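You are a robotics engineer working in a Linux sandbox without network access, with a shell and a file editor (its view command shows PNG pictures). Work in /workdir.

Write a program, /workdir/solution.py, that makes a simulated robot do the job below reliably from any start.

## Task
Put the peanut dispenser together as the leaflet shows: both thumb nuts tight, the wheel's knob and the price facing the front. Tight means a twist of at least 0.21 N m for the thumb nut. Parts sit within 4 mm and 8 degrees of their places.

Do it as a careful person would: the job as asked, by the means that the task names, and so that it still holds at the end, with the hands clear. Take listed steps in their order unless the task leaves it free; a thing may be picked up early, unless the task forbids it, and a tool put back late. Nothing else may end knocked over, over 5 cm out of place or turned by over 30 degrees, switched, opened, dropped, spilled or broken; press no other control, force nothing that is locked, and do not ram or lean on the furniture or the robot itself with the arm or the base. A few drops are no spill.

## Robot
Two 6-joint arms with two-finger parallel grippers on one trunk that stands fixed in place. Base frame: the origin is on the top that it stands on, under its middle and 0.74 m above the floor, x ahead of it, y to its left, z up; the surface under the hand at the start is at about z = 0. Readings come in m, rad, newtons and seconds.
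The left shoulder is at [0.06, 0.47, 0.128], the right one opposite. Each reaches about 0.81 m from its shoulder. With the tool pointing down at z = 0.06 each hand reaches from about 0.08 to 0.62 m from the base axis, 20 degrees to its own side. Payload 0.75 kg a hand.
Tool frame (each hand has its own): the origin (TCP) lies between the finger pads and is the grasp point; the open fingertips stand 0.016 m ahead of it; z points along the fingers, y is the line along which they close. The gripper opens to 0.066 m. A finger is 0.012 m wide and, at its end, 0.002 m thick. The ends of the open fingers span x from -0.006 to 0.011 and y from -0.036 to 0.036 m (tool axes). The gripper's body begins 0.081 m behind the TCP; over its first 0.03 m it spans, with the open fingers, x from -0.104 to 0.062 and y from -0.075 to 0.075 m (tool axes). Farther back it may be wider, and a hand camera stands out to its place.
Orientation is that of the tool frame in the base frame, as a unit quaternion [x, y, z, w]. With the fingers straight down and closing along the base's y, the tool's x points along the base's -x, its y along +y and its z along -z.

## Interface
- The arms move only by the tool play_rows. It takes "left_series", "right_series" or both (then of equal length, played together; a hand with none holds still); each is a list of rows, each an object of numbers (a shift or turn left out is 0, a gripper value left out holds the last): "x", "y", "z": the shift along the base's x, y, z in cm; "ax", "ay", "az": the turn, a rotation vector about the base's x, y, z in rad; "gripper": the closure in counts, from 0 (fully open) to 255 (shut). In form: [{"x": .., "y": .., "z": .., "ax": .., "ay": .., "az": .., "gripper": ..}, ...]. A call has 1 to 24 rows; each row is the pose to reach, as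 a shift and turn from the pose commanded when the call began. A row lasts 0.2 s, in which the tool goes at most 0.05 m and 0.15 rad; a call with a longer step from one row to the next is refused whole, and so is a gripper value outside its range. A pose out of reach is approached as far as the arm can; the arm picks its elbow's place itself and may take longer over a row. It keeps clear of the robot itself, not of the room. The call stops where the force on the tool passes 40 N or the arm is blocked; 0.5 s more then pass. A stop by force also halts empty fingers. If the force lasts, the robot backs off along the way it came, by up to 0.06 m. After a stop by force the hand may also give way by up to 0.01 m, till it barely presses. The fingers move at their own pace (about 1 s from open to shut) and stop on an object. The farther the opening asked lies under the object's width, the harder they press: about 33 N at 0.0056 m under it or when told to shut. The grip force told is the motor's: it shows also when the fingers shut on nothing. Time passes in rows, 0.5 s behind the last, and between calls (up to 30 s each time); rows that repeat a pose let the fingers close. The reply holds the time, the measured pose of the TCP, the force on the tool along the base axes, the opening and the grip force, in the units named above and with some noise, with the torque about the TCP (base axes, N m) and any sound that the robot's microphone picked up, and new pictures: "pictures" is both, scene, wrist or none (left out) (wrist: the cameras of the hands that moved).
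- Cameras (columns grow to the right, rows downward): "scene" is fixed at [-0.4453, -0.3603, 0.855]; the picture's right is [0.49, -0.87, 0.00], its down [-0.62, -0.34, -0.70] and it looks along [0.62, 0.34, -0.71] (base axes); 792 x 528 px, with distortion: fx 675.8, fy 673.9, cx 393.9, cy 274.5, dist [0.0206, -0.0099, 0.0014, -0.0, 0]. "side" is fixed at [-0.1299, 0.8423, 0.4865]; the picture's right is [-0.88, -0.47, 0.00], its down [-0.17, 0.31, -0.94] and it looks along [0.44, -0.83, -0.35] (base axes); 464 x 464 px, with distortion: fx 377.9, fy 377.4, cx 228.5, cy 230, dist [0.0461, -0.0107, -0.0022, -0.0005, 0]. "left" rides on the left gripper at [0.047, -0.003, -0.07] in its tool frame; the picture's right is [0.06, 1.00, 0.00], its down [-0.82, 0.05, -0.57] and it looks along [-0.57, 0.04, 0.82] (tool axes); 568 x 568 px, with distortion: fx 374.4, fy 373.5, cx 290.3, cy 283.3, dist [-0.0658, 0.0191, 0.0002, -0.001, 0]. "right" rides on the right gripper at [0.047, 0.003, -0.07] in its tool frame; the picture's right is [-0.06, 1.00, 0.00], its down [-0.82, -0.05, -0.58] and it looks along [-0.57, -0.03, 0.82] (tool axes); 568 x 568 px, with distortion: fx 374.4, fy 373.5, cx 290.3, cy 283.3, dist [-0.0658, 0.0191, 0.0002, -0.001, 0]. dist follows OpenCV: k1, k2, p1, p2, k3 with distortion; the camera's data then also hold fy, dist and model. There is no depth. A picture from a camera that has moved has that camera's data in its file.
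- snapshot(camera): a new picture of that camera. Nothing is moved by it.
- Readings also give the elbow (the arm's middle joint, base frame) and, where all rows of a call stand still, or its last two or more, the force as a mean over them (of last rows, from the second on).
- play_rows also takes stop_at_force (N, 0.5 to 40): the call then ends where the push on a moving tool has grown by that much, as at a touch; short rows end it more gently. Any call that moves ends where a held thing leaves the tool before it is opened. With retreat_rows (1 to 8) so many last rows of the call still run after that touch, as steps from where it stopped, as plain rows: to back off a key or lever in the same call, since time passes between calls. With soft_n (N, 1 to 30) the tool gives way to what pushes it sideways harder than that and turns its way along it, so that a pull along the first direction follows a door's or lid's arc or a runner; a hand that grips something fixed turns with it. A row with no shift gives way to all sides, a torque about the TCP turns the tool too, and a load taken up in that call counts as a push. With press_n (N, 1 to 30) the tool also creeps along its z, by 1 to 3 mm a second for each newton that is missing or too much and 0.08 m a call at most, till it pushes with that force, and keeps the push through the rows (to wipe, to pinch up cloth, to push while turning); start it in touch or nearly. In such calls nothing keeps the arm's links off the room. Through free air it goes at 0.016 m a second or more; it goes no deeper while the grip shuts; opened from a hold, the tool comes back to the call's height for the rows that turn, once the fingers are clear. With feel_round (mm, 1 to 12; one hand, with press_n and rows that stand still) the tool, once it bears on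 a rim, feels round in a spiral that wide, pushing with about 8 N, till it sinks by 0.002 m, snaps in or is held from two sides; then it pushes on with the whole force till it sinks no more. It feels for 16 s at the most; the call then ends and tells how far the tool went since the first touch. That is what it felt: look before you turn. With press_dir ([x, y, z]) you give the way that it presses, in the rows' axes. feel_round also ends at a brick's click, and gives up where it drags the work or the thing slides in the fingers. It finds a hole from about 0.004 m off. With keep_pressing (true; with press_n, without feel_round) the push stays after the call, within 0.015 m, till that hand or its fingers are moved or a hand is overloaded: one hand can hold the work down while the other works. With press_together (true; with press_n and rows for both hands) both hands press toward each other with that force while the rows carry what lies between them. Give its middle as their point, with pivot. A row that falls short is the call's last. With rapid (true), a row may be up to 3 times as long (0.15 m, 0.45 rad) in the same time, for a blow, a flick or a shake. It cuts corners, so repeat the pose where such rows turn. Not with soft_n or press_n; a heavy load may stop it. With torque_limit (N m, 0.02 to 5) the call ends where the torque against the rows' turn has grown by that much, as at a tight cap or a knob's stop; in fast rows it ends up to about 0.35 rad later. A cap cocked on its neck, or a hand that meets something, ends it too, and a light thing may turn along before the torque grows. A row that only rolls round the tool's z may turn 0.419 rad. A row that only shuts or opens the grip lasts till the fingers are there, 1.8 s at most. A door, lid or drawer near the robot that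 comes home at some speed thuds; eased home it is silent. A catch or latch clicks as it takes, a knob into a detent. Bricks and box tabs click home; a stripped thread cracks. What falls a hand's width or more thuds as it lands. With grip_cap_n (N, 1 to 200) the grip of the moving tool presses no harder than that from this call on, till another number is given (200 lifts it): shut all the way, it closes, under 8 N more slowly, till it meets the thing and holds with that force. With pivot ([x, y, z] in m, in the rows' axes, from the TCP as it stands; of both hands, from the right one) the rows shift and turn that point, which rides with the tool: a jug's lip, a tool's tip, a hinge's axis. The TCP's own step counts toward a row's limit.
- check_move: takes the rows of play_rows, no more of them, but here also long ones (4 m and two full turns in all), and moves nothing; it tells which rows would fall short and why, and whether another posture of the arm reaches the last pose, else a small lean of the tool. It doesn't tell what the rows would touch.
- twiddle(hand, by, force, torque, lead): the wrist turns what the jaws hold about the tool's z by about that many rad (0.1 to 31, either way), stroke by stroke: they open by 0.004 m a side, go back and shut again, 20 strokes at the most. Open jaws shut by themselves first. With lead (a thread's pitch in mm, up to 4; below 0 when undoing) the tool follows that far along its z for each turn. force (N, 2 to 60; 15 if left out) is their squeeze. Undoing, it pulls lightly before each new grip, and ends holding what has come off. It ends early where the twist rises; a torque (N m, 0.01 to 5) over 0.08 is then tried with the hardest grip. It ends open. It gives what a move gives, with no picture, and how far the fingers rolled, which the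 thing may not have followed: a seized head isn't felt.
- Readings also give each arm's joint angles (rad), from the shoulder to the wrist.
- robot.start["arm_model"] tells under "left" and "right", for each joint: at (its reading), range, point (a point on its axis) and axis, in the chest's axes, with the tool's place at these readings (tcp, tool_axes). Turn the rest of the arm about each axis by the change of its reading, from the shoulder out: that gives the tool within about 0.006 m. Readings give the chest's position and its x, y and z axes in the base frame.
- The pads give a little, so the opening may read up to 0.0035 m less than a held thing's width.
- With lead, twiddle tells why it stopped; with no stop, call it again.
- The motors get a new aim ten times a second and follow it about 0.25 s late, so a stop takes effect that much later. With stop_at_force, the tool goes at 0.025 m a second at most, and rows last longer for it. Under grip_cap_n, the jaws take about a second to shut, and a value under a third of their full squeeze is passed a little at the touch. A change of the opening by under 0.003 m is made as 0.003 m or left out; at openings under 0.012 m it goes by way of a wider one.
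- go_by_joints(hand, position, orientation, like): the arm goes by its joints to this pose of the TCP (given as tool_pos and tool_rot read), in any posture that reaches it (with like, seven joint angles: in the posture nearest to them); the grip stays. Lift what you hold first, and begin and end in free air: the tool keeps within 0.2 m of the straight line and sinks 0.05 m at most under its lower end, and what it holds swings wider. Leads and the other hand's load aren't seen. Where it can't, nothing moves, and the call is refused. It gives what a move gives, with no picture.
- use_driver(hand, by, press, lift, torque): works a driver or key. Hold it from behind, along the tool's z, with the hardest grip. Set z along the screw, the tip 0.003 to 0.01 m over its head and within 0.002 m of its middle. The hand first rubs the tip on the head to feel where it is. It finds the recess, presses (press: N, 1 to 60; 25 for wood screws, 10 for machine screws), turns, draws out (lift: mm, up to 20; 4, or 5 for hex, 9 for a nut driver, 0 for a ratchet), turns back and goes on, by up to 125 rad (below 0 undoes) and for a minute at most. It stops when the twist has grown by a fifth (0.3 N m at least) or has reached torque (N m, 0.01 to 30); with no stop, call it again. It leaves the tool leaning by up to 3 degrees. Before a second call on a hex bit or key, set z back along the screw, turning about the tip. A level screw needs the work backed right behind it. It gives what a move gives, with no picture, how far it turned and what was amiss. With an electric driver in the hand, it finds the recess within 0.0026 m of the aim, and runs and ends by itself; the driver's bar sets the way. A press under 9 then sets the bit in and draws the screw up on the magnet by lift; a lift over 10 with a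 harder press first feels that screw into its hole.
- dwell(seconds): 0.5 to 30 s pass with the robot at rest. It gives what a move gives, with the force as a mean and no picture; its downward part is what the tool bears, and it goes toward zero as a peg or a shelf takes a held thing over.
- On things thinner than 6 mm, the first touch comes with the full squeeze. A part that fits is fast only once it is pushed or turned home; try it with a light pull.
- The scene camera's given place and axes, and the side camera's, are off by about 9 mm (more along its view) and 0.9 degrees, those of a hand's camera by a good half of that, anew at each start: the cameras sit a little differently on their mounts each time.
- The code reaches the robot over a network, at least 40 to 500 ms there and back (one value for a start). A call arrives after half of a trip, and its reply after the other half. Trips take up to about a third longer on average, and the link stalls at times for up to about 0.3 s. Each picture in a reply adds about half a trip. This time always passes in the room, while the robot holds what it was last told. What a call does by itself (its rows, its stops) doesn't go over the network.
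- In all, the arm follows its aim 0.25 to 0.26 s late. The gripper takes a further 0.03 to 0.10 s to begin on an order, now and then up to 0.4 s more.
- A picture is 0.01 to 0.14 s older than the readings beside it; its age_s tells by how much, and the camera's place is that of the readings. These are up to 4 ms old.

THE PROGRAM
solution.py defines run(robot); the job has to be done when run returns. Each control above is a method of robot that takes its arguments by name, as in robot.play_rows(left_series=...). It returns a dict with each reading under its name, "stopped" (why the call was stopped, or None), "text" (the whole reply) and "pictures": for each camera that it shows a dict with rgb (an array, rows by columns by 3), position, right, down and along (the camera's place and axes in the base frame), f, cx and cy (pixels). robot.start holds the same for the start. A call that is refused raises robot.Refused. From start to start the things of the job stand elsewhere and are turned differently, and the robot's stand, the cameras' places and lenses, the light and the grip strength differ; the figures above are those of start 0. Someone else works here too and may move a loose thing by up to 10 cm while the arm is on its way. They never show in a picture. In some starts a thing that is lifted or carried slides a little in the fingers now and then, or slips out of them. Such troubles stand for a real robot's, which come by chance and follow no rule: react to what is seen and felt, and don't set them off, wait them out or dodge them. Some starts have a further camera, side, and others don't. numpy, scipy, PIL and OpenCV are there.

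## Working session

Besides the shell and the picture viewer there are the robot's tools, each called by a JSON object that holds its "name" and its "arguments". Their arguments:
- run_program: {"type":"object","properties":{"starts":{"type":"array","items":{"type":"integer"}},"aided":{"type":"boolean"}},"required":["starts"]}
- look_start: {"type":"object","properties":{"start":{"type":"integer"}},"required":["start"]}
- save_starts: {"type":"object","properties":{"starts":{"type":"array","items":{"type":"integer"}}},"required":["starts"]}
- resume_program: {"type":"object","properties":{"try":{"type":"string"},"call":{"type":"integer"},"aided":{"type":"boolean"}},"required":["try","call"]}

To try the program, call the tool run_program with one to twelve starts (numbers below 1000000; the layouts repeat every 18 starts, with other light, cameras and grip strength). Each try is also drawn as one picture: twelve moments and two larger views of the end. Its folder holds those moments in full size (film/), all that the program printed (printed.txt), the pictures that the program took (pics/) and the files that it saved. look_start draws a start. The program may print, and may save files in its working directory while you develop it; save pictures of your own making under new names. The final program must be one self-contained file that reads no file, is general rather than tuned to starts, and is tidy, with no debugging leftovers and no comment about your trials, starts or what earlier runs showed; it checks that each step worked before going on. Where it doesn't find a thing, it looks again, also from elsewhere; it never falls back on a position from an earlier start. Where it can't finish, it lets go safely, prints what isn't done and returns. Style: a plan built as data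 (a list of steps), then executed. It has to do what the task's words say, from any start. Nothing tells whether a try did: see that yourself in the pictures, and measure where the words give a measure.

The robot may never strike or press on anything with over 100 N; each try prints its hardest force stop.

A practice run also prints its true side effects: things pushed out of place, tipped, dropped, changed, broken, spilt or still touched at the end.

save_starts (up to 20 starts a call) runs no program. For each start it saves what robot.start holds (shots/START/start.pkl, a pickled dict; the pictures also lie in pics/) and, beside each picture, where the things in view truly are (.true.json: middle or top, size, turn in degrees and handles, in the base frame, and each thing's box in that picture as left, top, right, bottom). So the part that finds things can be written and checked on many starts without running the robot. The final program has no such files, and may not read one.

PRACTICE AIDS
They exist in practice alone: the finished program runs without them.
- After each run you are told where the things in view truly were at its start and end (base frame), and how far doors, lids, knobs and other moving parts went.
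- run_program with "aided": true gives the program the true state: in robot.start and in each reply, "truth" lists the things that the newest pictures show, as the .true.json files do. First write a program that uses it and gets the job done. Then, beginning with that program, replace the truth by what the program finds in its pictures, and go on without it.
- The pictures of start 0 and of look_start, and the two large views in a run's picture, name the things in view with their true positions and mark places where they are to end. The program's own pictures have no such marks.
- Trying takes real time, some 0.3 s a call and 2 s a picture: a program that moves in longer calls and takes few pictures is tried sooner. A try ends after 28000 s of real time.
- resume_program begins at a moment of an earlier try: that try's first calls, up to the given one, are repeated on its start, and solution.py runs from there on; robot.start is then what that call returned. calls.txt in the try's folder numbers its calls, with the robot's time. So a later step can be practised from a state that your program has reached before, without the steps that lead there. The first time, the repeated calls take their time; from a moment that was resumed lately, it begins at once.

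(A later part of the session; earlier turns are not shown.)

```bash
cd /workdir && cat src/80_job.py
```

```text
# ---------------------------------------------------------------- the job

OVERVIEWS = {"left": [(110, 210), (290, 210), (460, 210), (290, 0)],
             "right": [(110, 0), (290, 0), (460, -20), (440, -220), (110, -210), (320, -420)]}
FURTHER_OVERVIEWS = {"left": [(250, 400), (460, 0), (110, 0)], "right": [(290, -210), (110, -420), (480, -440)]}
FOOT_VIEWS = [(25, -75), (45, 0), (25, 75), (0, 165), (5, 0)]
CHECK_VIEWS = [(50, 30), (25, 60), (45, -30)]
INVENTORY = ["board", "bridge", "plate", "case", "leaflet", "lid", "housing", "dish", "spout", "hopper", "wheel",
             "cup", "nut", "nut"]
SEEN, FOUND = 0.32, 0.45
PITCH, ROLL_FRICTION = 1.25, 0.06
PATIENCE = 6


class Gate:
    """An opening on a part's way down: where it may be, given the offsets from the aim at which the part stuck."""

    OFFSETS = box(np.linspace(-2.5, 2.5, 21), np.linspace(-2.5, 2.5, 21), [0])

    def __init__(self, height, play):
        self.height, self.play = height, play
        self.odds = np.exp(-norm(self.OFFSETS, axis=1) / 0.45)

    def chance(self, offset, blur):
        return (0.5 + 0.5 * np.tanh((self.play - abs(self.OFFSETS - offset)[:, :2]) / blur)).prod(1)

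    def missed(self, offset):
        self.odds *= 1 - 0.85 * self.chance(offset, 0.3)

    def best_offset(self):
        return max(self.OFFSETS, key=lambda offset: self.odds @ self.chance(offset, 0.5))


def screw(arm, point):
    """Rolls the gripped nut on by most of a turn, pressing it down lightly. Gives the twist reached if it met a stop."""
    sink = SHOULDER / arm.radius(point)
    arm.play([arm.taut(arm.joints, SHOULDER) + sink * 1.5])
    try:
        for end in (-0.2, HIGHEST[5] - 0.5):
            arm.play([arm.aim + ROLL * (end - arm.aim[5]) + sink * PITCH / 2], torque_limit=0.15)
        return 0.0
    except Stop as stop:
        if "torque" not in str(stop):
            raise
    arm.play([arm.taut(arm.joints) + ROLL * 0.02])
    torques = [0.0]
    while len(torques) < 11 and np.mean(torques[-2:]) < 0.33:
        arm.play([arm.aim + ROLL * 0.04], rest=2)
        torques.append(abs(arm.reply[arm.side + "_ft_torque"][2]) - ROLL_FRICTION)
    dbg("   twists", np.array(torques))  #dev
    return max(np.convolve(torques, [0.5, 0.5]))


class Job:
    """The assembly. Parts are `loose`, in a hand, or `built` in; a step is `done` once its check has passed."""

    def __init__(self, robot):
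        self.arms = [Arm(robot, side) for side in ("left", "right")]
        self.bench = Bench(self.arms)
        self.mishaps = (Trouble, robot.Refused)
        self.foot = None
        self.loose, self.built, self.done = [], {}, set()
        self.last_seen = {}

    @property
    def pending(self):
        return [step for step in PLAN if step.name not in self.done]

    def others(self, *things):
        return [thing for thing in self.bench.things if thing not in things and thing.kind != "arm's berth"]

    # Getting to know the bench

    def overviews(self, spots, ceiling=HIGH):
        return [picture for arm in self.arms for x, y in spots[arm.side]
                for picture in self.bench.view(arm, (x, y, 0), 440, ceiling=ceiling)]

    def find_foot(self, pictures):
        """Starts the calibration from the overviews, in which each arm is still some degrees off."""
        calibration = None
        for arm in self.arms:
            own = [picture for picture in pictures if picture.arm is arm]
            for picture in sorted(own, key=lambda p: -(colours(p)["green"] & (p.blocked == 0)).sum()):
                find = search("foot", [picture], [], leeway=UNCALIBRATED)
                if find.score > 0.5:
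                    calibration = calibration or Calibration(self.arms, Thing("foot", find.frame))
                    seen = sight(picture, SHAPES["foot"], find.frame, spread(*UNCALIBRATED))
                    if calibration.add(picture, inv(picture.frame) @ seen.frame):
                        break
            else:
                return None
            for other in best_views(own, SHAPES["foot"], calibration.foot.frame):
                if other is not picture:
                    calibration.add(other)
        return calibration

    def calibrate(self):
        """Finds the foot and calibrates both arms on it. Gives the overviews, or nothing if the foot was lost."""
        pictures, calibration = [], None
        for spots in (OVERVIEWS, FURTHER_OVERVIEWS):
            if calibration is None:
                pictures += self.overviews(spots)
                calibration = self.find_foot(pictures)
        if calibration is None:
            return []
        self.foot = self.built["foot"] = calibration.foot
        leaflet = search("leaflet", pictures, self.others())
        nearby = [self.foot, Thing("leaflet", leaflet.frame)] if leaflet.score > FOUND else [self.foot]
        self.bench.things += nearby
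        distance, ceiling = (250, LOW) if leaflet.score > FOUND else (400, HIGH)
        seen = [calibration.add(picture) for arm in self.arms[::-1] for angles in FOOT_VIEWS
                for picture in self.bench.view(arm, self.foot.frame[:3, 3] + 20 * UP, distance, *angles, ceiling)]
        dbg("foot", self.foot.frame[:2, 3], heading(self.foot.frame) / DEG, sum(seen), "errors", calibration.state)  #dev
        self.bench.things = [thing for thing in self.bench.things if thing not in nearby]
        return pictures if sum(seen) >= 0.7 * len(seen) else []

    def spot(self, kind, pictures, fallen=False):
        """The best place for a thing of this kind: where such things are kept, or wherever it may have `fallen`."""
        known = [thing for thing in self.others() if thing.kind != "board" or kind not in ON_THE_BOARD]
        find = search_fallen(kind, pictures, known) if fallen else search(kind, pictures, known, rests(kind)[0])
        dbg("found", kind, find.score, None if find.frame is None else np.r_[find.frame[:3, 3], heading(find.frame) / DEG, lean(find.frame) / DEG], find.evidence)  #dev
        return find

    def add(self, kind, frame, pictures):
        thing = Thing(kind, frame)
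        self.bench.things.append(thing)
        if kind in HOLDS:
            self.loose.append(thing)
        if kind == "plate":
            self.face_price_forward(thing, pictures)

    def survey(self):
        """Calibrates the arms and finds everything on the table."""
        for arm in self.arms:
            arm.play([np.r_[arm.joints[0], PARKED[1:]], PARKED], 0.8, closure=0)
            arm.anchor(PARKED)
        pictures = self.calibrate() or self.calibrate() or self.calibrate()
        if not pictures:
            raise Trouble("the dispenser's foot is not to be seen")
        self.bench.things.append(self.foot)
        missing = list(INVENTORY)
        for spots in (None, FURTHER_OVERVIEWS):
            if spots and missing:
                pictures += self.overviews(spots)
            for kind in list(missing):
                find = self.spot(kind, pictures)
                if find.score > FOUND:
                    self.add(kind, find.frame, pictures)
                    missing.remove(kind)

    @staticmethod
    def face_price_forward(plate, pictures):
        """Turns the plate's model so that its -y face is the printed one."""
        contrast = {-1: [], 1: []}
        for picture, side in product(pictures, BOTH):
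            to_camera = inv(picture.frame) @ plate.frame
            eye = inv(to_camera)[:3, 3]
            pixels = picture.project(apply(to_camera, box(np.arange(-22, 23), [3 * side], np.arange(14, 36))))
            if side * eye[1] > 0.3 * norm(eye) and picture.shows(pixels).all():
                greens = picture.rgb[(*pixels.round().astype(int).T[::-1], 1)]
                contrast[side].append(np.percentile(greens, 8) / np.percentile(greens, 80))
        dbg("plate", contrast)  #dev
        front, back = (np.median(contrast[side] or 0.75) for side in BOTH)
        if back < front:
            plate.frame = plate.frame @ flat(yaw=np.pi)

    # Keeping track

    def seat(self, step):
        """Where the step's part belongs, given where its host stands."""
        host_seat = next((flat(*other.seat) for other in PLAN if other.name == step.host), pose())
        return self.built[step.host].frame @ inv(host_seat) @ flat(*step.seat)

    def track(self, picture, spot, doubted=()):
        """Follows the dispenser, which slides easily, and trims the arm to agree with the picture at the spot.

        The `doubted` things only count as hiding what is behind them.
        """
        foot, trimmed = self.foot.frame, not np.array_equal(picture.arm.trim, pose())
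        group = Group([(thing.shape, inv(foot) @ thing.frame) for thing in self.built.values() if thing not in doubted])
        drift = spread(*((0.4, 0.1) if trimmed else (1.2, 0.3)), inv(foot) @ pose(spot))
        doubts = [drift + spread((shift, shift, 0), (0, 0, degrees)) for shift, degrees in ((0.6, 0.2), (5, 2), (14, 6))]
        seen = sight_widely(picture, group, foot, doubts, [*doubted, *self.loose], enough=0.6)
        change = seen.frame @ inv(foot)
        dbg("   track", seen.score, seen.count, mmdeg(pose(-spot) @ change @ pose(spot)))  #dev
        if seen.count < 100:
            return
        if seen.score < SEEN:
            raise Astray("the dispenser is not where it was")
        slide = flat(*apply(change, spot)[:2], 0, heading(change)) @ flat(*-spot[:2])
        self.shift(slide)
        picture.arm.trim = slide @ inv(change) @ picture.arm.trim

    def shift(self, slide):
        for thing in self.built.values():
            thing.frame = slide @ thing.frame

    def watch(self, arm, thing):
        """Brings a loose thing's pose up to date from where the hand is."""
        picture, upright = arm.look(), pose(axes=thing.frame[:3, :3].T)
        doubts = [spread((shift, shift, 1.5), (0.5, 0.5, shift), upright) for shift in (3, 10)]
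        seen = sight_widely(picture, thing.shape, thing.frame, doubts, self.others(thing))
        note("take", picture, [(thing.kind, seen.frame)], seen.score, mmdeg(inv(thing.frame) @ seen.frame))  #dev
        if seen.score < SEEN:
            self.lose(thing)
            raise Trouble(f"the {thing.kind} is not where it was")
        thing.frame = seen.frame

    def watch_load(self, picture):
        """Brings the held part's pose in the fingers up to date. Tells whether it was seen."""
        arm, load = picture.arm, picture.arm.load
        pinch, swivel = inv(load.frame) @ pose(PINCH), 0.3 if arm.hold.edge_on else 10
        doubts = [spread((1.5, 0.4, 1.5), min(0.6, swivel), pinch), spread((5, 0.4, 5), (0.6, swivel, 0.6), pinch)]
        for swing in (0, -3 * swivel, 3 * swivel):
            guess = arm.tool() @ pose(PINCH) @ turn(y=swing * DEG) @ pose(-PINCH) @ arm.grasped
            seen = sight_widely(picture, load.shape, guess, doubts)
            dbg("   in hand", seen.score, seen.count, mmdeg(pose(-PINCH) @ inv(arm.tool()) @ seen.frame @ inv(load.frame) @ pose(PINCH)))  #dev
            if seen.score > SEEN + abs(swing) / 400:
                load.frame = inv(arm.tool()) @ seen.frame
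                slip = untwist(inv(arm.grasped) @ load.frame)
                if norm(slip[:3]) > 2 or norm(slip[3:]) > 1.5 * DEG:
                    arm.grasped = load.frame
                return True
        return False

    def lose(self, thing):
        for things in (self.bench.things, self.loose):
            if thing in things:
                things.remove(thing)
        self.last_seen[thing.kind] = thing.frame[:3, 3] * (1, 1, 0)

    def views_round(self, spot, distance, slant):
        arm = min(self.arms, key=lambda arm: norm(arm.shoulder - spot))
        return [picture for side in (0, 90, -90) for picture in self.bench.view(arm, spot, distance, slant, side)]

    def seek(self, kind):
        """Looks for a part that has gone, first round its last place and then all over the table."""
        pictures = self.views_round(self.last_seen.get(kind, self.foot.frame[:3, 3]), 380, 5)
        for spots, needed in ((None, FOUND + 0.1), (OVERVIEWS, FOUND + 0.05), (FURTHER_OVERVIEWS, FOUND)):
            pictures += self.overviews(spots, LOW) if spots else []
            find = self.spot(kind, pictures, fallen=True)
            if find.score > FOUND - 0.1:
                pictures += self.views_round(apply(find.frame, SHAPES[kind].middle), 270, 30)
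                find = self.spot(kind, pictures, fallen=True)
            if find.score > needed:
                return self.add(kind, find.frame, pictures)
        raise Trouble(f"the {kind} is not to be seen")

    def seek_dispenser(self):
        """Finds the dispenser again after it has been moved."""
        known = self.others(*self.built.values())
        find = search("foot", self.overviews(OVERVIEWS), known)
        if find.score < FOUND:
            raise Astray("the dispenser is not to be seen")
        self.shift(find.frame @ inv(self.foot.frame))

    # Taking and leaving

    def fetch(self, step):
        """Takes the step's part so that it can go to its seat. Gives the arm, and its trim at the seat if known.

        If need be, a part that is in the way is moved first, or this one is righted or put down on its way.
        """
        for legs_left in range(6, -1, -1):
            if not any(thing.kind == step.kind for thing in self.loose):
                self.seek(step.kind)
            options = [option for thing in self.loose if thing.kind == step.kind
                       for option in self.bench.moves(thing, step, self.seat(step), legs_left > 0)]
            cost, thing, pick, place, stopover = min(options, key=lambda option: option[0])
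            if cost == np.inf:
                thing, pick, place, stopover = self.bench.way_to(thing, self.loose)
            dbg("FETCH", step.name, thing.kind, pick.arm.side, "tilt", pick.tilt, [float(round(o[0], 2)) for o in options], None if stopover is None else stopover[:2, 3])  #dev
            trim = self.rehearse(step, place) if step.blind and stopover is None else pose()
            self.take(thing, pick, place)
            if stopover is None:
                return pick.arm, trim
            self.set_down(pick.arm, stopover)
        raise Trouble(f"no arm can take the {step.kind} to its place")

    def rehearse(self, step, grasp):
        """Sights the seat with the empty hand, from the very pose in which it will bring the part."""
        self.bench.travel(grasp.arm, grasp.arm.joints_for(raised(self.seat(step) @ grasp.grip, step.depth + 8)))
        self.watch_seat(grasp.arm.look(), step)
        return grasp.arm.trim

    def take(self, thing, grasp, wanted):
        """Picks the thing up. A symmetric one then counts as held in the `wanted` grasp, which looks the same."""
        def goal(back=0):
            return pose(way * back) @ thing.frame @ grasp.grip

        arm, way, opening = grasp.arm, approach(thing.frame, grasp.grip), grasp.hold.width + TAKING
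        arm.grip(min(opening, arm.opening))
< truncated lines 293-298 >
...learance(arm, goal(), opening, way, [thing])[1] < 0:
                raise Trouble(f"the {thing.kind} lies too close to something for this grasp")
            arm.poise(goal(clear), PINCH, 0.8, 3, tries=8)
        if arm.lower(goal(4), PINCH, way, stride=6) > 3:
            raise Trouble(f"the fingers do not get round the {thing.kind}")
        arm.poise(goal(), PINCH, 0.6, 3, tries=6)
        arm.lower(goal(), PINCH, swing=True)
        offset = untwist(inv(arm.tool()) @ goal()) * (1, 0, 1, 0, 1, 0)
        arm.grip(0)
        dbg("gripped", arm.opening, arm.reply[arm.side + "_grip_force"], offset)  #dev
        if not arm.holds(grasp.hold.width):
            raise Trouble(f"the fingers missed the {thing.kind}")
        self.lose(thing)
        arm.hold, arm.grasped = grasp.hold, twist(offset) @ inv(wanted.grip)
        arm.load, arm.origin = Thing(thing.kind, arm.grasped), arm.tool() @ arm.grasped
        self.bench.withdraw(arm, (12, 45))

    def release(self, arm):
        """Opens the fingers a little, and gives the part that they have let go."""
        arm.relax()
        thing = carried(arm)
        arm.grip(arm.hold.width + PARTING)
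        arm.load = None
        self.bench.things.append(thing)
        return thing

    def draw_off(self, arm):
        self.bench.withdraw(arm)
        self.bench.widen(arm)

    def set_down(self, arm, frame):
        self.bench.travel(arm, arm.joints_for(raised(frame @ inv(arm.load.frame), 35)))
        self.watch_load(arm.look())
        goal, point = frame @ inv(arm.load.frame), arm.load.frame[:3, 3]
        arm.poise(raised(goal, 6), point, 2, 3, tries=4)
        arm.lower(raised(goal, -3), point)
        thing = self.release(arm)
        thing.frame = frame
        self.loose.append(thing)
        self.draw_off(arm)
        self.watch(arm, thing)

    def clear_hands(self):
        """After a mishap: notes what has slipped out, lifts the hands clear and puts down what they still hold."""
        for arm in self.arms:
            if not arm.parked:
                arm.relax()
            if arm.load and not arm.holds(arm.hold.width):
                self.note_drop(carried(arm))
                arm.load = None
            if not arm.load:
                self.bench.widen(arm)
            if self.bench.room(arm, [arm.tool()], arm.opening, arm.load)[0] < 15:
                self.bench.withdraw(arm, (10, 25, 45))
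            if arm.load:
                self.set_down(arm, self.bench.resting_place(arm))

    def note_drop(self, thing):
        """A part that slipped out over its seat may have fallen into it, which the next review will tell."""
        step = self.pending[0]
        if step.kind == thing.kind and norm((thing.frame - self.seat(step))[:2, 3]) < 25:
            thing.frame = raised(self.seat(step), step.perch)
            self.bench.things.append(thing)
            self.built[step.name] = thing
        else:
            self.lose(thing)

    # Putting in

    def watch_seat(self, picture, step, screens=()):
        """Brings the dispenser's pose up to date, and that of the part which has the step's seat."""
        self.track(picture, self.seat(step)[:3, 3] + step.gates[-1][0] * UP, screens)
        host = self.built[step.host]
        if host is not self.foot:
            seen = sight(picture, host.shape, host.frame, spread((0.5, 0.5, 0.1), (0.05, 0.05, 0.4)),
                         self.others(host) + list(screens))
            dbg("   host", seen.score, seen.count, mmdeg(inv(host.frame) @ seen.frame))  #dev
            if seen.score > 0.55 and seen.count > 100:
                host.frame = host.frame @ level(inv(host.frame) @ seen.frame)
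        note("aim", picture, [(t.kind, t.frame) for t in list(screens) + list(self.built.values())[::-1]])  #dev

    def aim(self, arm, step):
        """Looks at the held part and the dispenser. Gives the seat, and the part's origin in the tool frame."""
        picture = arm.look()
        if not self.watch_load(picture):
            raise Trouble(f"the {step.kind} is not to be seen in the fingers")
        self.watch_seat(picture, step, [carried(arm)])
        dbg("   at", mmdeg(inv(self.seat(step)) @ arm.tool() @ arm.load.frame))  #dev
        tips, rest = self.bench.clearance(arm, self.seat(step) @ inv(arm.load.frame), arm.opening)
        if tips < -2 or rest < 0:
            raise Trouble(f"the {step.kind} has shifted too far in the fingers")
        return self.seat(step), arm.load.frame[:3, 3]

    def insert(self, step, arm, trim):
        """Lowers the held part through the step's gates. Where it lands on a rim, it is lifted and tried again.

        On the last stretch it is steered toward the dispenser's axis, so that the parts' play does not add up.
        """
        def goal(height, offset=(0, 0, 0)):
            return seat @ pose(offset) @ flat(z=height) @ inv(arm.load.frame)

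        seat, span = self.seat(step), max(20, arm.load.shape.high[0])
        gates = [Gate(*gate) for gate in step.gates]
        self.bench.travel(arm, arm.joints_for(goal(step.depth + 25)))
        arm.trim = trim
        seat, point = self.aim(arm, step)
        arm.poise(goal(step.depth + 2), point, 0.8, 4, span, tries=8)
        for _ in range(24):
            gate, offset = gates[0], gates[0].best_offset()
            seat, point = self.aim(arm, step)
            arm.poise(goal(gate.height, offset), point, min(0.8, gate.play / 2), 3, span, tries=14)
            left = arm.lower(goal(gate.height - 3.5, offset), point, swing=True, leeway=gate.play + 0.8)
            reached = apply(inv(seat) @ arm.tool(), point)
            dbg("ATTEMPT", step.name, offset[:2], reached, left, "q2", arm.joints[2])  #dev
            if left < 1.5 and len(gates) > 1:
                gates.pop(0)
                arm.lower(goal(gates[0].height + 4), point)
                continue
            if left < 1.5:
                centred = apply(inv(seat) @ self.foot.frame, step.seat).clip(-gate.play, gate.play) * (1, 1, 0)
                left = arm.lower(goal(-6 if step.blind else step.perch - 0.7, centred), point)
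                if step.blind and left < 1:
                    raise Trouble(f"nothing bears the {step.kind} where its seat should be")
                seat, point = self.aim(arm, step)
                if misfit(carried(arm), seat)[1] < step.perch + 2.8:
                    return
            gate.missed(reached)
        raise Trouble(f"the {step.kind} does not go in")

    # Screwing

    def tighten(self, step):
        """Screws the nut down, a turn at a time, till the wrist's motor tells that it is tight."""
        def over(arm, height):
            q = arm.joints_for(flat(*nut.frame[:3, 3] + (10 + height) * UP) @ DOWN @ pose(-point))
            return np.r_[q[:5], LOWEST[5] + 0.05]

        def centre():
            self.watch_nut(arm, step)
            arm.poise(arm.tool(over(arm, 0)), point, 0.6, 0, 5, tries=8)

        nut, point, width = self.built[step.name], PINCH * UP, HOLDS["nut"][0].width
        arm = max(self.arms, key=lambda arm: over(arm, 0)[2])
        self.bench.travel(arm, over(arm, 30))
        arm.grip(width + PARTING)
        centre()
        for _ in range(20):
            centre()
            gap = (nut.frame - self.seat(step))[2, 3]
            arm.grip(0)
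            if not arm.holds(width):
                raise Trouble("the fingers missed the nut")
            torque = screw(arm, point)
            dbg("STROKE", gap, torque, arm.opening, arm.joints[5], apply(arm.tool(), point) - nut.frame[:3, 3], "q2", arm.joints[2])  #dev
            arm.relax()
            arm.grip(width + PARTING)
            if torque > step.torque + 0.03 and gap < PITCH + 1:
                nut.frame = raised(nut.frame, -gap)
                return self.draw_off(arm)
            self.bench.withdraw(arm, [3])
            arm.play([np.r_[arm.aim[:5], LOWEST[5] + 0.05]], rest=1)
        raise Trouble("the nut does not get tight")

    def watch_nut(self, arm, step):
        picture, nut = arm.look(), self.built[step.name]
        self.track(picture, nut.frame[:3, 3], [nut])
        seen = sight_widely(picture, nut.shape, nut.frame, [spread(1, 0.3), spread(4, 0.3)], self.others(nut))
        note("stroke", picture, [("nut", seen.frame)] + [(t.kind, t.frame) for t in self.built.values() if t is not nut], seen.score, seen.frame[:3, 3] - self.seat(step)[:3, 3])  #dev
        if seen.score < SEEN:
            raise Trouble("the nut does not show on its stud")
        nut.frame = flat(*seen.frame[:3, 3])

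    # Checking

    def views_of(self, things):
        """Pictures of these things from round the dispenser's front, each taken only when it is asked for."""
        cloud = np.concatenate([thing.cloud for thing in things])
        spot, distance = (cloud.min(0) + cloud.max(0)) / 2, 240 + 0.55 * np.ptp(cloud[:, 2])
        for (slant, side), arm in product(CHECK_VIEWS, self.arms):
            yield from self.bench.view(arm, spot, distance, slant, side * np.sign(arm.shoulder[1]))

    def sight_in_seat(self, picture, step):
        """Fits the step's part near its seat. Gives the fit, and whether that shows the part sitting right."""
        thing, seat = self.built[step.name], self.seat(step)
        perch = np.clip((thing.frame - seat)[2, 3], 0, step.perch)
        doubts = [spread((1, 1, 1.5 + perch), 0.7), spread(3, 3), spread(6, 7)]
        seen = sight_widely(picture, thing.shape, raised(seat, perch), doubts, self.others(thing), enough=0.65)
        aside, high = misfit(Thing(thing.kind, seen.frame), seat)
        note("placed", picture, [(thing.kind, seen.frame)], seen.score, seen.count, aside, high, mmdeg(inv(seat) @ seen.frame))  #dev
        return seen, seen.score > SEEN and aside < 3.6 and -3 < high < (step.depth - 1.5 if step.torque else 2.5)

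    def inspect(self, steps, spot, pictures):
        """Goes through the pictures till each step's part has mostly shown in its seat.

        A part that shows elsewhere counts as loose again, and one that does not show where it should as lost.
        """
        doubted, votes, sightings = list(steps), Counter(), {step: [] for step in steps}
        for picture in pictures:
            self.track(picture, spot, [self.built[step.name] for step in doubted])
            for step in list(doubted):
                seen, right = self.sight_in_seat(picture, step)
                if seen.count > 50 and seen.score > SEEN:
                    votes[step] += 1 if right else -1
                if seen.count > 50 and not right:
                    sightings[step].append(seen)
                if votes[step] > 0:
                    self.settle(step, seen.frame)
                    doubted.remove(step)
            if not doubted:
                return
        amiss = [step for step in doubted if sightings[step] or step.name not in self.done]
        for step in amiss:
            self.take_out(step, max(sightings[step], key=lambda seen: seen.score, default=None))
        if amiss:
            raise Trouble("not in its seat: the " + ", the ".join(step.name for step in amiss))

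    def settle(self, step, frame):
        """Notes where a newly placed part sits. Its top shows best, and what is neither nut nor wheel stands upright."""
        if step.name not in self.done:
            thing, seat = self.built[step.name], self.seat(step)
            upright = seat @ level(inv(seat) @ frame @ flat(z=thing.shape.high[2]))
            thing.frame = frame if step.kind in ("nut", "wheel") else upright

    def take_out(self, step, seen):
        """Counts a part as loose where it was seen, or else as lost. A nut that sits too low is upside down."""
        thing = self.built.pop(step.name)
        self.done.discard(step.name)
        if seen and seen.score > SEEN:
            inverted = step.torque and (seen.frame - self.seat(step))[2, 3] < -3
            thing.frame = seen.frame @ flat(z=20) @ DOWN if inverted else seen.frame
            self.loose.append(thing)
        else:
            self.lose(thing)

    def held_fast(self, step):
        """Whether the step is done and its part cannot come out: it is screwed on, or another one stands over it."""
        thing = self.built[step.name]
        low, high = thing.cloud.min(0), thing.cloud.max(0)
        spots = [other.frame[:3, 3] for other in self.others(thing)
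                 if other.kind in HOLDS and other.cloud[:, 2].max() > high[2]]
        return step.name in self.done and (step.torque or any((spot == spot.clip(low, high))[:2].all() for spot in spots))

    def review(self):
        """Looks the dispenser over. If a part is amiss, the next review turns to the one below it."""
        steps = [step for step in PLAN if step.name in self.built and not self.held_fast(step)]
        try:
            self.inspect(steps, self.foot.frame[:3, 3] + 50 * UP, self.views_of(self.built.values()))
        except Astray:
            self.seek_dispenser()
            raise

    # The steps

    def do(self, step):
        if step.name not in self.built:
            arm, trim = self.fetch(step)
            self.insert(step, arm, trim)
            thing = self.built[step.name] = self.release(arm)
            self.draw_off(arm)
            self.inspect([step], self.seat(step)[:3, 3], chain([arm.look()], self.views_of([thing])))
        if step.torque:
            self.tighten(step)
        self.done.add(step.name)

    def assemble(self):
        """Works through the plan. After a mishap, and at the end, the hands are cleared and the work is reviewed."""
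        setbacks, shaken = Counter(), False
        while True:
            task = self.pending[0].text if self.pending else "look the work over"
            try:
                if shaken or not self.pending:
                    self.clear_hands()
                    self.review()
                    shaken = False
                if not self.pending:
                    return
                checkpoint(self)  #dev
                self.do(self.pending[0])
            except self.mishaps as mishap:
                print(f"While trying to {task}: {mishap}.")
                dbg("TROUBLE", mishap)  #dev
                shaken, setbacks[task] = True, setbacks[task] + 1
                if setbacks[task] >= PATIENCE:
                    raise

    def leave(self):
        """Puts down whatever is still held and takes the arms out of the way."""
        for _ in range(3):
            try:
                self.clear_hands()
                for arm in self.arms:
                    self.bench.park(arm)
                return
            except self.mishaps as mishap:
                print(f"While leaving: {mishap}.")


def run(robot):
    job = Job(robot)
    try:
        job.survey()
        job.assemble()
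        print("The dispenser is put together.")
    except job.mishaps as mishap:
        print(f"Giving up: {mishap}.")
    job.leave()
    for step in job.pending:
        print(f"Not done: {step.text}.")
```

```bash
cd /workdir && cat src/10_geometry.py src/40_arm.py src/50_plan.py
```

```text
"""Assembles the peanut dispenser with two soft arms and their hand cameras.

Every part is known as a small solid model whose edges are fitted to the pictures. Looks at the
dispenser's foot calibrate the arms; looks at the part in the fingers guide each insertion.
Lengths are in mm and angles in rad. A pose is a 4 x 4 matrix, and a twist is a small shift
followed by a rotation vector, both in the pose's own axes.
"""
from collections import Counter
from dataclasses import dataclass
from functools import cached_property, lru_cache
from itertools import chain, islice, product

import cv2
import numpy as np
from scipy.spatial import ConvexHull
from scipy.spatial.transform import Rotation

DEG = np.pi / 180
UP = np.array([0, 0, 1.0])
RANDOM = np.random.default_rng(0)
norm = np.linalg.norm


class Trouble(Exception):
    """Something did not work out; the text says what."""


class Stop(Trouble):
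    """A move was cut short."""


class Astray(Trouble):
    """The dispenser does not show where it was last seen."""


# ---------------------------------------------------------------- poses

def rot(vector):
    return cv2.Rodrigues(np.asarray(vector, float))[0]


def rotvec(matrix):
    return Rotation.from_matrix(matrix[:3, :3]).as_rotvec()


def pose(place=(0, 0, 0), axes=None):
    result = np.eye(4)
    result[:3, 3] = place
    if axes is not None:
        result[:3, :3] = axes
    return result


def turn(x=0, y=0, z=0):
    return pose(axes=rot((x, y, z)))


def flat(x=0, y=0, z=0, yaw=0):
    return pose((x, y, z), rot((0, 0, yaw)))


def inv(frame):
    return pose(-frame[:3, :3].T @ frame[:3, 3], frame[:3, :3].T)


def apply(frame, points):
    return np.asarray(points) @ frame[:3, :3].T + frame[:3, 3]


def twist(vector):
    return pose(vector[:3], rot(vector[3:]))


def untwist(frame):
    return np.r_[frame[:3, 3], rotvec(frame)]


def raised(frame, height):
    return pose((0, 0, height)) @ frame


def heading(frame):
    return np.arctan2(frame[1, 0], frame[0, 0])


def lean(frame):
    return np.arccos(np.clip(frame[2, 2], -1, 1))


def level(frame):
    """The pose without its height and its lean."""
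    return flat(*frame[:2, 3], 0, heading(frame))


def wrap(angle, period=2 * np.pi):
    return (angle + period / 2) % period - period / 2


def blend(start, end, share):
    axes = rot(rotvec(end @ inv(start)) * share) @ start[:3, :3]
    return pose(start[:3, 3] + (end[:3, 3] - start[:3, 3]) * share, axes)


def spread(shift, degrees, about=np.eye(4)):
    """Covariance of a twist whose shifts and turns are independent in the frame `about`."""
    sigma = np.r_[np.broadcast_to(shift, 3), np.broadcast_to(degrees, 3) * DEG]
    carry = np.zeros((6, 6))
    carry[:3, :3] = carry[3:, 3:] = about[:3, :3]
    carry[:3, 3:] = np.cross(about[:3, 3], about[:3, :3].T).T
    return carry @ np.diag(sigma ** 2) @ carry.T


# ---------------------------------------------------------------- the arms

UPPER_ARM, ELBOW_BEND, FOREARM, HAND = np.hypot(300, 60), np.arctan2(60, 300), 300.0, 199.7
REACH = UPPER_ARM + FOREARM - 9
LOWEST = np.array([-2.9, -1.5, 0.45, -1.5, 0.3, -2.98])
HIGHEST = np.array([2.9, 1.17, 2.85, 1.5, 2.13, 2.98])
DOWN = pose(axes=np.diag([-1.0, 1, -1]))
OPEN = 66.0
PINCH = np.array([2.5, 0, 10])
PARKED = np.array([0, -0.5, 1.75, 0, 1.8, 0])
SHOULDER, ROLL = np.eye(6)[[1, 5]]
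DROOP = np.array([0, 0.0027, 0.0023, 0.011, 0.004, 0])
FRICTION, FRICTION_BY_LOAD = np.array([0.0023, 0.0005, 0.006, 0.0025, 0.0035, 0.004]), 0.002 * SHOULDER
TIPS, FINGERS = 16, 24
CALIBRATION_SIGMA = np.r_[np.full(6, 1.7 * DEG), np.array([0.1, 0.2, 0.6, 0.6]) * DEG, [0.8] * 3, [0.4 * DEG] * 3]


def hand_spheres(opening):
    """Spheres (x, y, z, radius) in the tool frame that cover the hand: its TIPS, the rest of its FINGERS, its body."""
    finger = [(0, 1.5, 14, 2), (6, 1.5, 14, 2), (-1, 3, 8, 3.5), (7, 3, 8, 3.5), (-3, 5.5, 0, 5.5), (8, 5.5, 0, 5.5),
              (-5, 8.5, -12, 8), (11, 8.5, -12, 8), (-9, 13, -30, 12), (14, 13, -30, 12),
              (-13, 18, -53, 16), (18, 18, -53, 16)]
    spheres = [(x, s * (y + opening / 2), z, r) for x, y, z, r in finger for s in BOTH]
    spheres += [(x, y, -96, 18) for x in (-13, 13) for y in range(-66, 67, 22)]
    spheres += [(50, 0, -78, 18), (-55, 0, -130, 25)] + [(-82, y, -128, 29) for y in (-8, 8)]
    return np.array(spheres + [(0, 0, z, 40) for z in (-125, -160, -200)], float)


class Arm:
    """One arm: its kinematics, its errors as learnt from pictures, and its moves.

    Joint angles are those of the motors. `tool` and `joints_for` go between them and the true pose,
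    by the `errors` of the joints and by a `trim` that holds only where the hand is at work.
    """

    def __init__(self, robot, side):
        self.robot, self.side = robot, side
        start = robot.start
        self.shoulder = (np.array(start["arm_model"][side]["point"][1]) + start["chest position"]) * 1000
        self.errors, self.trim = np.zeros(len(CALIBRATION_SIGMA)), pose()
        self.read(start)
        self.aim, self.anchored = self.joints.copy(), False
        self.drag = np.zeros((2, 6))
        self.stated_mount = inv(self.forward(self.joints)) @ Picture(start["pictures"][side], self).stated
        self.mount = None
        self.load = self.hold = self.grasped = self.origin = None

    def read(self, reply):
        self.reply = reply
        self.opening = reply[self.side + "_width"] * 1000
        axes = Rotation.from_quat(reply[self.side + "_tool_rot"]).as_matrix()
        self.joints = self.inverse(pose(np.array(reply[self.side + "_tool_pos"]) * 1000, axes))

    @property
    def parked(self):
        return abs(self.joints - PARKED).max() < 0.08

    # Kinematics

    def links(self, q):
        """Poses of the upper arm, the forearm at the elbow, the wrist and the tool."""
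        upper = pose(self.shoulder, rot((0, 0, q[0])) @ rot((0, q[1], 0)))
        fore = upper @ pose((60, 0, 300), rot((0, q[2], 0)))
        wrist = fore @ pose((0, 0, FOREARM), rot((0, 0, q[3])) @ rot((0, q[4], 0)))
        return upper, fore, wrist, wrist @ flat(z=HAND, yaw=q[5])

    def forward(self, q):
        return self.links(q)[3]

    def inverse(self, frame):
        wrist = frame[:3, 3] - frame[:3, 2] * HAND - self.shoulder
        span = np.clip(norm(wrist), 50, UPPER_ARM + FOREARM - 0.01)
        waist, slope = np.arctan2(wrist[1], wrist[0]), np.arctan2(norm(wrist[:2]), wrist[2])
        upper = slope - np.arccos((UPPER_ARM ** 2 + span ** 2 - FOREARM ** 2) / (2 * UPPER_ARM * span)) - ELBOW_BEND
        fore = slope + np.arccos((FOREARM ** 2 + span ** 2 - UPPER_ARM ** 2) / (2 * FOREARM * span))
        rest = (rot((0, 0, waist)) @ rot((0, fore, 0))).T @ frame[:3, :3]
        return np.array([waist, upper, fore - upper, np.arctan2(rest[1, 2], rest[0, 2]), lean(rest),
                         np.arctan2(rest[2, 1], -rest[2, 0])])

    @staticmethod
    def burden(q):
        """The torques of gravity on the joints, in N m."""
        pitch = q[1] + q[2]
        elbow = 3.4 * np.sin(pitch)
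        forearm_roll = -0.63 * np.sin(pitch) * np.sin(q[4]) * np.sin(q[3])
        wrist = 0.63 * (np.sin(pitch) * np.cos(q[4]) * np.cos(q[3]) + np.cos(pitch) * np.sin(q[4]))
        return np.array([0, 6.2 * np.sin(q[1] + ELBOW_BEND) + elbow, elbow, forearm_roll, wrist, 0])

    def bend(self, q, errors):
        """How far the joints truly stand from their motors: a zero offset, and sag under gravity."""
        return errors[:6] + np.r_[0, errors[6:10], 0] * self.burden(q)

    def taut(self, q, ways=np.zeros(6)):
        """The aim that holds the motors at these angles, each on the point of moving in its way (-1, 0 or 1)."""
        burden = self.burden(q)
        friction = FRICTION + FRICTION_BY_LOAD * burden + np.where(ways > 0, *self.drag)
        return q - DROOP * burden + ways * friction

    def tool(self, q=None, errors=None):
        q = self.joints if q is None else q
        errors = self.errors if errors is None else errors
        return self.trim @ self.forward(q + self.bend(q, errors)) @ twist(errors[10:])

    def joints_for(self, frame):
        q = self.inverse(inv(self.trim) @ frame @ inv(twist(self.errors[10:])))
        return q - self.bend(q, self.errors)

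    def ease(self, frame):
        """How far the pose lies within the arm's limits, in rad; below zero it is out of reach."""
        if norm(frame[:3, 3] - frame[:3, 2] * HAND - self.shoulder) > REACH:
            return -1.0
        q = self.joints_for(frame)
        return min((q - LOWEST).min(), (HIGHEST - q).min())

    def spheres(self, frame, opening):
        """Spheres in the base frame that cover the hand and the forearm at this pose."""
        hand = hand_spheres(min(opening, OPEN))
        hand[:, :3] = apply(frame, hand[:, :3])
        fore = self.links(self.inverse(frame))[1]
        return np.r_[hand, np.c_[apply(fore, box([0], [0], range(0, 300, 45))), np.full(7, 42)]]

    # Moves

    def play(self, aims, pace=1.0, rest=0, closure=None, **options):
        """Commands the joint angles in turn; `pace` is the share of the top speed."""
        path = [self.aim]
        for aim in aims:
            frames = [self.forward(q) for q in np.linspace(path[-1], aim, 7)]
            steps = [untwist(inv(a) @ b) for a, b in zip(frames, frames[1:])]
            count = int(6 * max(max(norm(step[:3]) / 44, norm(step[3:]) / 0.13) for step in steps) / pace) + 1
            path += list(np.linspace(path[-1], aim, count + 1)[1:])
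        path = path[1:] + [path[-1]] * rest
        while path:
            batch, path = path[:24], path[24:]
            start, rows = self.forward(self.aim), []
            for end in map(self.forward, batch):
                values = np.r_[(end - start)[:3, 3] / 10, rotvec(end @ inv(start))]
                rows.append(dict(zip(("x", "y", "z", "ax", "ay", "az"), values.tolist())))
                if closure is not None:
                    rows[-1]["gripper"] = closure
            before = self.joints  #dev
            self.read(self.robot.play_rows(**{self.side + "_series": rows}, **options))
            record(self, before, batch)  #dev
            self.aim = batch[-1].copy()
            if self.reply["stopped"] or "out of reach" in self.reply["text"]:
                self.aim, self.anchored = self.joints.copy(), False
                notes = [line for line in self.reply["text"].splitlines() if "out of reach" in line]
                raise Stop(f"the {self.side} arm stopped: {self.reply['stopped'] or notes[0]}")

    def anchor(self, q):
        """Commands a pose near the present one outright, since rows only count from the last command."""
        frame = self.forward(q)
        self.read(self.robot.go_by_joints(hand=self.side, position=(frame[:3, 3] / 1000).tolist(),
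                                          orientation=Rotation.from_matrix(frame[:3, :3]).as_quat().tolist(),
                                          like=self.reply[self.side + "_joint angles"]))
        dbg("anchor", (q - self.joints) * 1000, self.reply["text"].splitlines()[0])  #dev
        self.aim, self.anchored = q.copy(), True

    def sweep(self, q):
        """A long move to the joint angles. Where the arm is held up on the way, it goes back a little."""
        start, self.drag = self.joints, np.zeros((2, 6))
        self.play([self.taut(q, np.sign(q - start) * (abs(q - start) > 0.02))], 0.5 if self.load else 0.8, rest=3)
        if not self.anchored:
            self.anchor(self.taut(q))
        short = norm((self.tool() - self.tool(q))[:3, 3])
        dbg("      sweep", short, (self.joints - q) * 1000)  #dev
        if short > 22:
            self.play([self.taut(self.joints + (start - self.joints) * 0.3)], 0.4, rest=1)
            raise Trouble(f"something holds up the {self.side} arm")

    def relax(self):
        """Takes the push out of all joints."""
        self.play([self.taut(self.joints)], rest=1)

    def grip(self, opening):
        opening = min(opening, OPEN)
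        if abs(opening - self.opening) > 1:
            self.play([self.aim], rest=3, closure=int(255 * (1 - opening / OPEN)))

    def holds(self, width):
        """Whether the shut fingers stand as they would on something of this width."""
        return max(0.7, width - 5) < self.opening < width + 2.5

    def nudge(self, steps, learn=True):
        """Moves each joint by its step, making up for its friction; those without a step are left alone.

        With `learn`, how far a joint then stays behind its aim is added to its `drag` in that way.
        """
        start, ways = self.joints, np.sign(steps)
        taut = np.where(ways, self.taut(start, ways), self.aim)
        self.play([taut, taut + ways * np.maximum(abs(steps), 0.0012)], 0.4, rest=1)
        if learn:
            behind = (self.aim - self.taut(self.joints, ways)) * ways
            stuck = (self.joints - start) * ways < 0.0005
            self.drag = np.clip(self.drag + np.array([ways > 0, ways < 0]) * behind * np.where(stuck, 1, 0.4), -0.008, 0.015)

    def steps_to(self, goal, point, tolerance, span=30, tilt=0.016):
        """The joint steps that take `point` of the tool to where the goal has it, less those too small to matter.

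        The wrist sticks and jumps, so it is left alone within `tilt`, and the other joints make up for it.
        A turn about the vertical counts by how far it moves something `span` away.
        """
        def miss(q):
            frame = self.tool(q)
            return np.r_[apply(goal, point) - apply(frame, point), span * rotvec(goal @ inv(frame))[2]]

        wanted, free = self.joints_for(goal), [0, 1, 2, 5]
        wanted[3:5] = np.where(abs(wanted - self.joints)[3:5] > tilt, wanted[3:5], self.joints[3:5])
        levers = np.array([miss(wanted) - miss(wanted + 1e-4 * unit) for unit in np.eye(6)[free]]).T / 1e-4
        wanted[free] += np.linalg.solve(levers, miss(wanted))
        steps = wanted - self.joints
        sideways = norm(levers - np.outer(levers[:, 1], levers[2] / levers[2, 1]), axis=0)
        self.residue = sideways * steps[free]  #dev
        steps[[0, 2, 5]] *= (sideways * abs(steps[free]) > tolerance)[[0, 2, 3]]
        return steps

    def height(self, point):
        return apply(self.tool(), point)[2]

    def radius(self, point):
        """How far the point sinks for each rad of the shoulder."""
        return norm((apply(self.tool(), point) - self.shoulder)[:2])

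    def glide(self, goal, point=np.zeros(3)):
        self.nudge(self.steps_to(goal, point, 0.5))

    def poise(self, goal, point, tolerance, lift, span=30, tries=30):
        """Comes to rest where a swing of the shoulder alone, by `lift` downward, will reach the goal.

        One joint alone moves the hand truly, whereas several together make it wander by a millimetre.
        """
        for _ in range(tries):
            steps = self.steps_to(goal, point, tolerance, span)
            steps[1] -= lift / self.radius(point)
            above = self.height(point) - apply(goal, point)[2] - lift
            dbg("      poise", self.residue, above, steps * 1000, (self.drag[:, :3] * 1000).ravel().round())  #dev
            if abs(above) < 2 and abs(steps[1]) * self.radius(point) < 2.5:
                steps[1] = 0
            if not steps.any():
                return True
            self.nudge(steps)
        return False

    def lower(self, goal, point, way=UP, swing=False, stride=3.5, leeway=np.inf):
        """Brings `point` to the goal against the direction `way`, pushing only lightly. Tells how much is left.

        With `swing` the shoulder alone does it, and gives up if the point strays by more than `leeway`.
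        The wrist is left alone on the last stretch.
        """
        def rest():
            return apply(self.tool(), point) - apply(goal, point)

        left, stalls, extra = rest() @ way, 0, 0
        while left > 0.5 and stalls < 5 and extra < 3:
            if swing:
                steps = SHOULDER * min(left, stride) / self.radius(point)
            else:
                steps = self.steps_to(pose(way * max(0, left - stride)) @ goal, point, 0.4, 30, 0.025 if left > 12 else 1)
            if way is UP:
                steps[1] = max(0, steps[1]) + extra * 0.003
            self.nudge(steps, learn=way is not UP)
            before, left = left, rest() @ way
            extra = extra + 1 if before - left < 0.3 * min(before, stride) else 0
            stalls += extra > 0
            dbg("      lower", left, -rest()[:2], steps * 1000, self.reply[self.side + "_contact_force"])  #dev
            if norm(rest()[:2]) > leeway:
                break
        return left

    def look(self):
        """A new picture of the hand's camera. The first ones also tell where the camera sits on the hand."""
        for _ in range(4):
            picture = Picture(self.robot.snapshot(camera=self.side)["pictures"][self.side], self)
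            if self.mount is None:
                found = fit_fingers(picture, inv(self.stated_mount), self.opening)
                self.mount = inv(found.frame) if found.score > 0.75 else None
            if self.mount is not None:
                for body in Fingers(self.opening).bodies():
                    picture.cover(picture.blocked, apply(inv(self.mount), body))
                return picture
        raise Trouble(f"the {self.side} camera does not show the fingers clearly")


# ---------------------------------------------------------------- the plan

@dataclass(frozen=True)
class Hold:
    """A way to pinch a part: where, across which width, along which headings and with which tilts of the hand.

    The point turns with the heading. A part that the camera sees `edge_on` does not show whether it has swivelled.
    """
    point: tuple
    width: float
    headings: tuple = (0, 180)
    tilts: tuple = (0, -10, 10, -20, 20, -30, 30, -40, 40, -50, 50)
    cost: float = 0.0
    edge_on: bool = False


ALL_ROUND, SQUARE, ACROSS = tuple(range(0, 360, 30)), (0, 90, 180, 270), (90, 270)
HOLDS = {
    "dish": [Hold((0, 0, 12), 58)],
    "cup": [Hold((0, 0, 30), 45, ALL_ROUND)],
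    "bridge": [Hold((0, 0, 5), 60), Hold((0, 0, 7.2), 60, tilts=(0,), cost=1)],
    "nut": [Hold((0, 0, 11), 30, ALL_ROUND, (0, -10, 10, -20, 20))],
    "spout": [Hold((0, 0, 36), 56, SQUARE)],
    "housing": [Hold((0, 0, 34), 56, ACROSS), Hold((0, 0, 23), 56, cost=0.3)],
    "wheel": [Hold((-43.2, 0, 17.2), 28.6, (90,)), Hold((43.2, 0, 17.2), 28.6, (270,))],
    "hopper": [Hold((0, 0, 88), 56)],
    "lid": [Hold((0, 0, 27), 22.8, ALL_ROUND)],
    "plate": [Hold((0, 0, 32), 6, edge_on=True), Hold((0, 0, 32), 60, ACROSS, cost=1)],
}
ASLANT = (-55, -45, -35, 35, 45, 55)
ANY_TILT = ASLANT + (-145, -135, -125, -90, 90, 125, 135, 145, 180)
RIGHTING_HOLDS = {
    "dish": [Hold((0, 0, 9), 58, tilts=ANY_TILT)],
    "cup": [Hold((0, 0, 24), 44, ALL_ROUND, ANY_TILT)],
    "nut": [Hold((0, 0, z), 30, ALL_ROUND, ANY_TILT) for z in (6, 10)],
    "spout": [Hold((0, 0, 32), 56, SQUARE, ANY_TILT)],
    "housing": [Hold((0, 0, 23), 56, SQUARE, ANY_TILT)],
    "hopper": [Hold((0, 0, 80), 56, tilts=ANY_TILT), Hold((0, 0, 5), 56, ACROSS, (-90, 90), cost=1)]
    + [Hold((0, y, 100), 3, ACROSS, ASLANT) for y in (-58.5, 58.5)],
}
TIPPED = {"dish": [(0, 90), (0, 180)], "cup": [(0, 88), (0, 180)], "nut": [(0, 90), (0, 180)],
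          "spout": [(0, 66), (0, 90), (0, 180)], "housing": [(90, 0), (0, 90), (0, 180)],
          "hopper": [(90, 0), (0, 54), (0, 90), (0, 180)], "plate": [(90, 0)]}
SYMMETRY = {"case": 2, "dish": 2, "cup": 12, "bridge": 2, "nut": 12, "spout": 4, "housing": 2, "hopper": 2, "lid": 2}
ON_THE_BOARD = {"bridge": 18, "plate": 9}


@dataclass(eq=False)
class Step:
    """One step of the leaflet. `seat` is the part's place in the frame of the foot, whose front is -y.

    On its way down into its `host` the part passes `gates`: each is a height over the seat, and the
    play that is left to either side from there on. In a `blind` step the held part hides the
    dispenser from the hand's camera.
    """
    text: str
    name: str
    seat: tuple
    host: str
    gates: list
    torque: float = 0.0
    blind: bool = False

    @property
    def kind(self):
        return self.name.split()[-1]

    @property
    def depth(self):
        return self.gates[0][0]

    @property
    def perch(self):
        """How far over its seat the part rests once it is let go: a nut stays on top of its thread."""
        return 7 if self.torque else 0


PLAN = [
    Step("set the dish between the foot's brackets", "dish", (0, 10, 14), "foot", [(4.5, 0.8)]),
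    Step("stand the cup in the dish", "cup", (0, 10, 18), "dish", [(13, 1.2), (3.5, 1.2)]),
    Step("lay the bridge on the posts", "bridge", (0, 10, 88), "foot", [(18.5, 0.8), (7.2, 0.7)]),
    Step("tighten the left thumb nut", "left nut", (-70, 10, 96), "foot", [(12, 0.8)], torque=0.21),
    Step("tighten the right thumb nut", "right nut", (70, 10, 96), "foot", [(12, 0.8)], torque=0.21),
    Step("hang the spout in the bridge", "spout", (0, 10, 70), "bridge", [(26, 4), (4, 1.5)]),
    Step("set the housing in the spout", "housing", (0, 10, 104), "spout", [(8, 0.8)]),
    Step("lay the wheel in the notches, knob to the front", "wheel", (0, 10, 120.8), "housing", [(35, 2), (19, 1)]),
    Step("set the hopper in the housing", "hopper", (0, 10, 146), "housing", [(8, 0.8)], blind=True),
    Step("put the lid on the hopper", "lid", (0, 10, 246), "hopper", [(8, 0.8)], blind=True),
    Step("stand the price plate in its slot, price to the front", "plate", (-62, -54, 17), "foot", [(8, 0.8)]),
]
```

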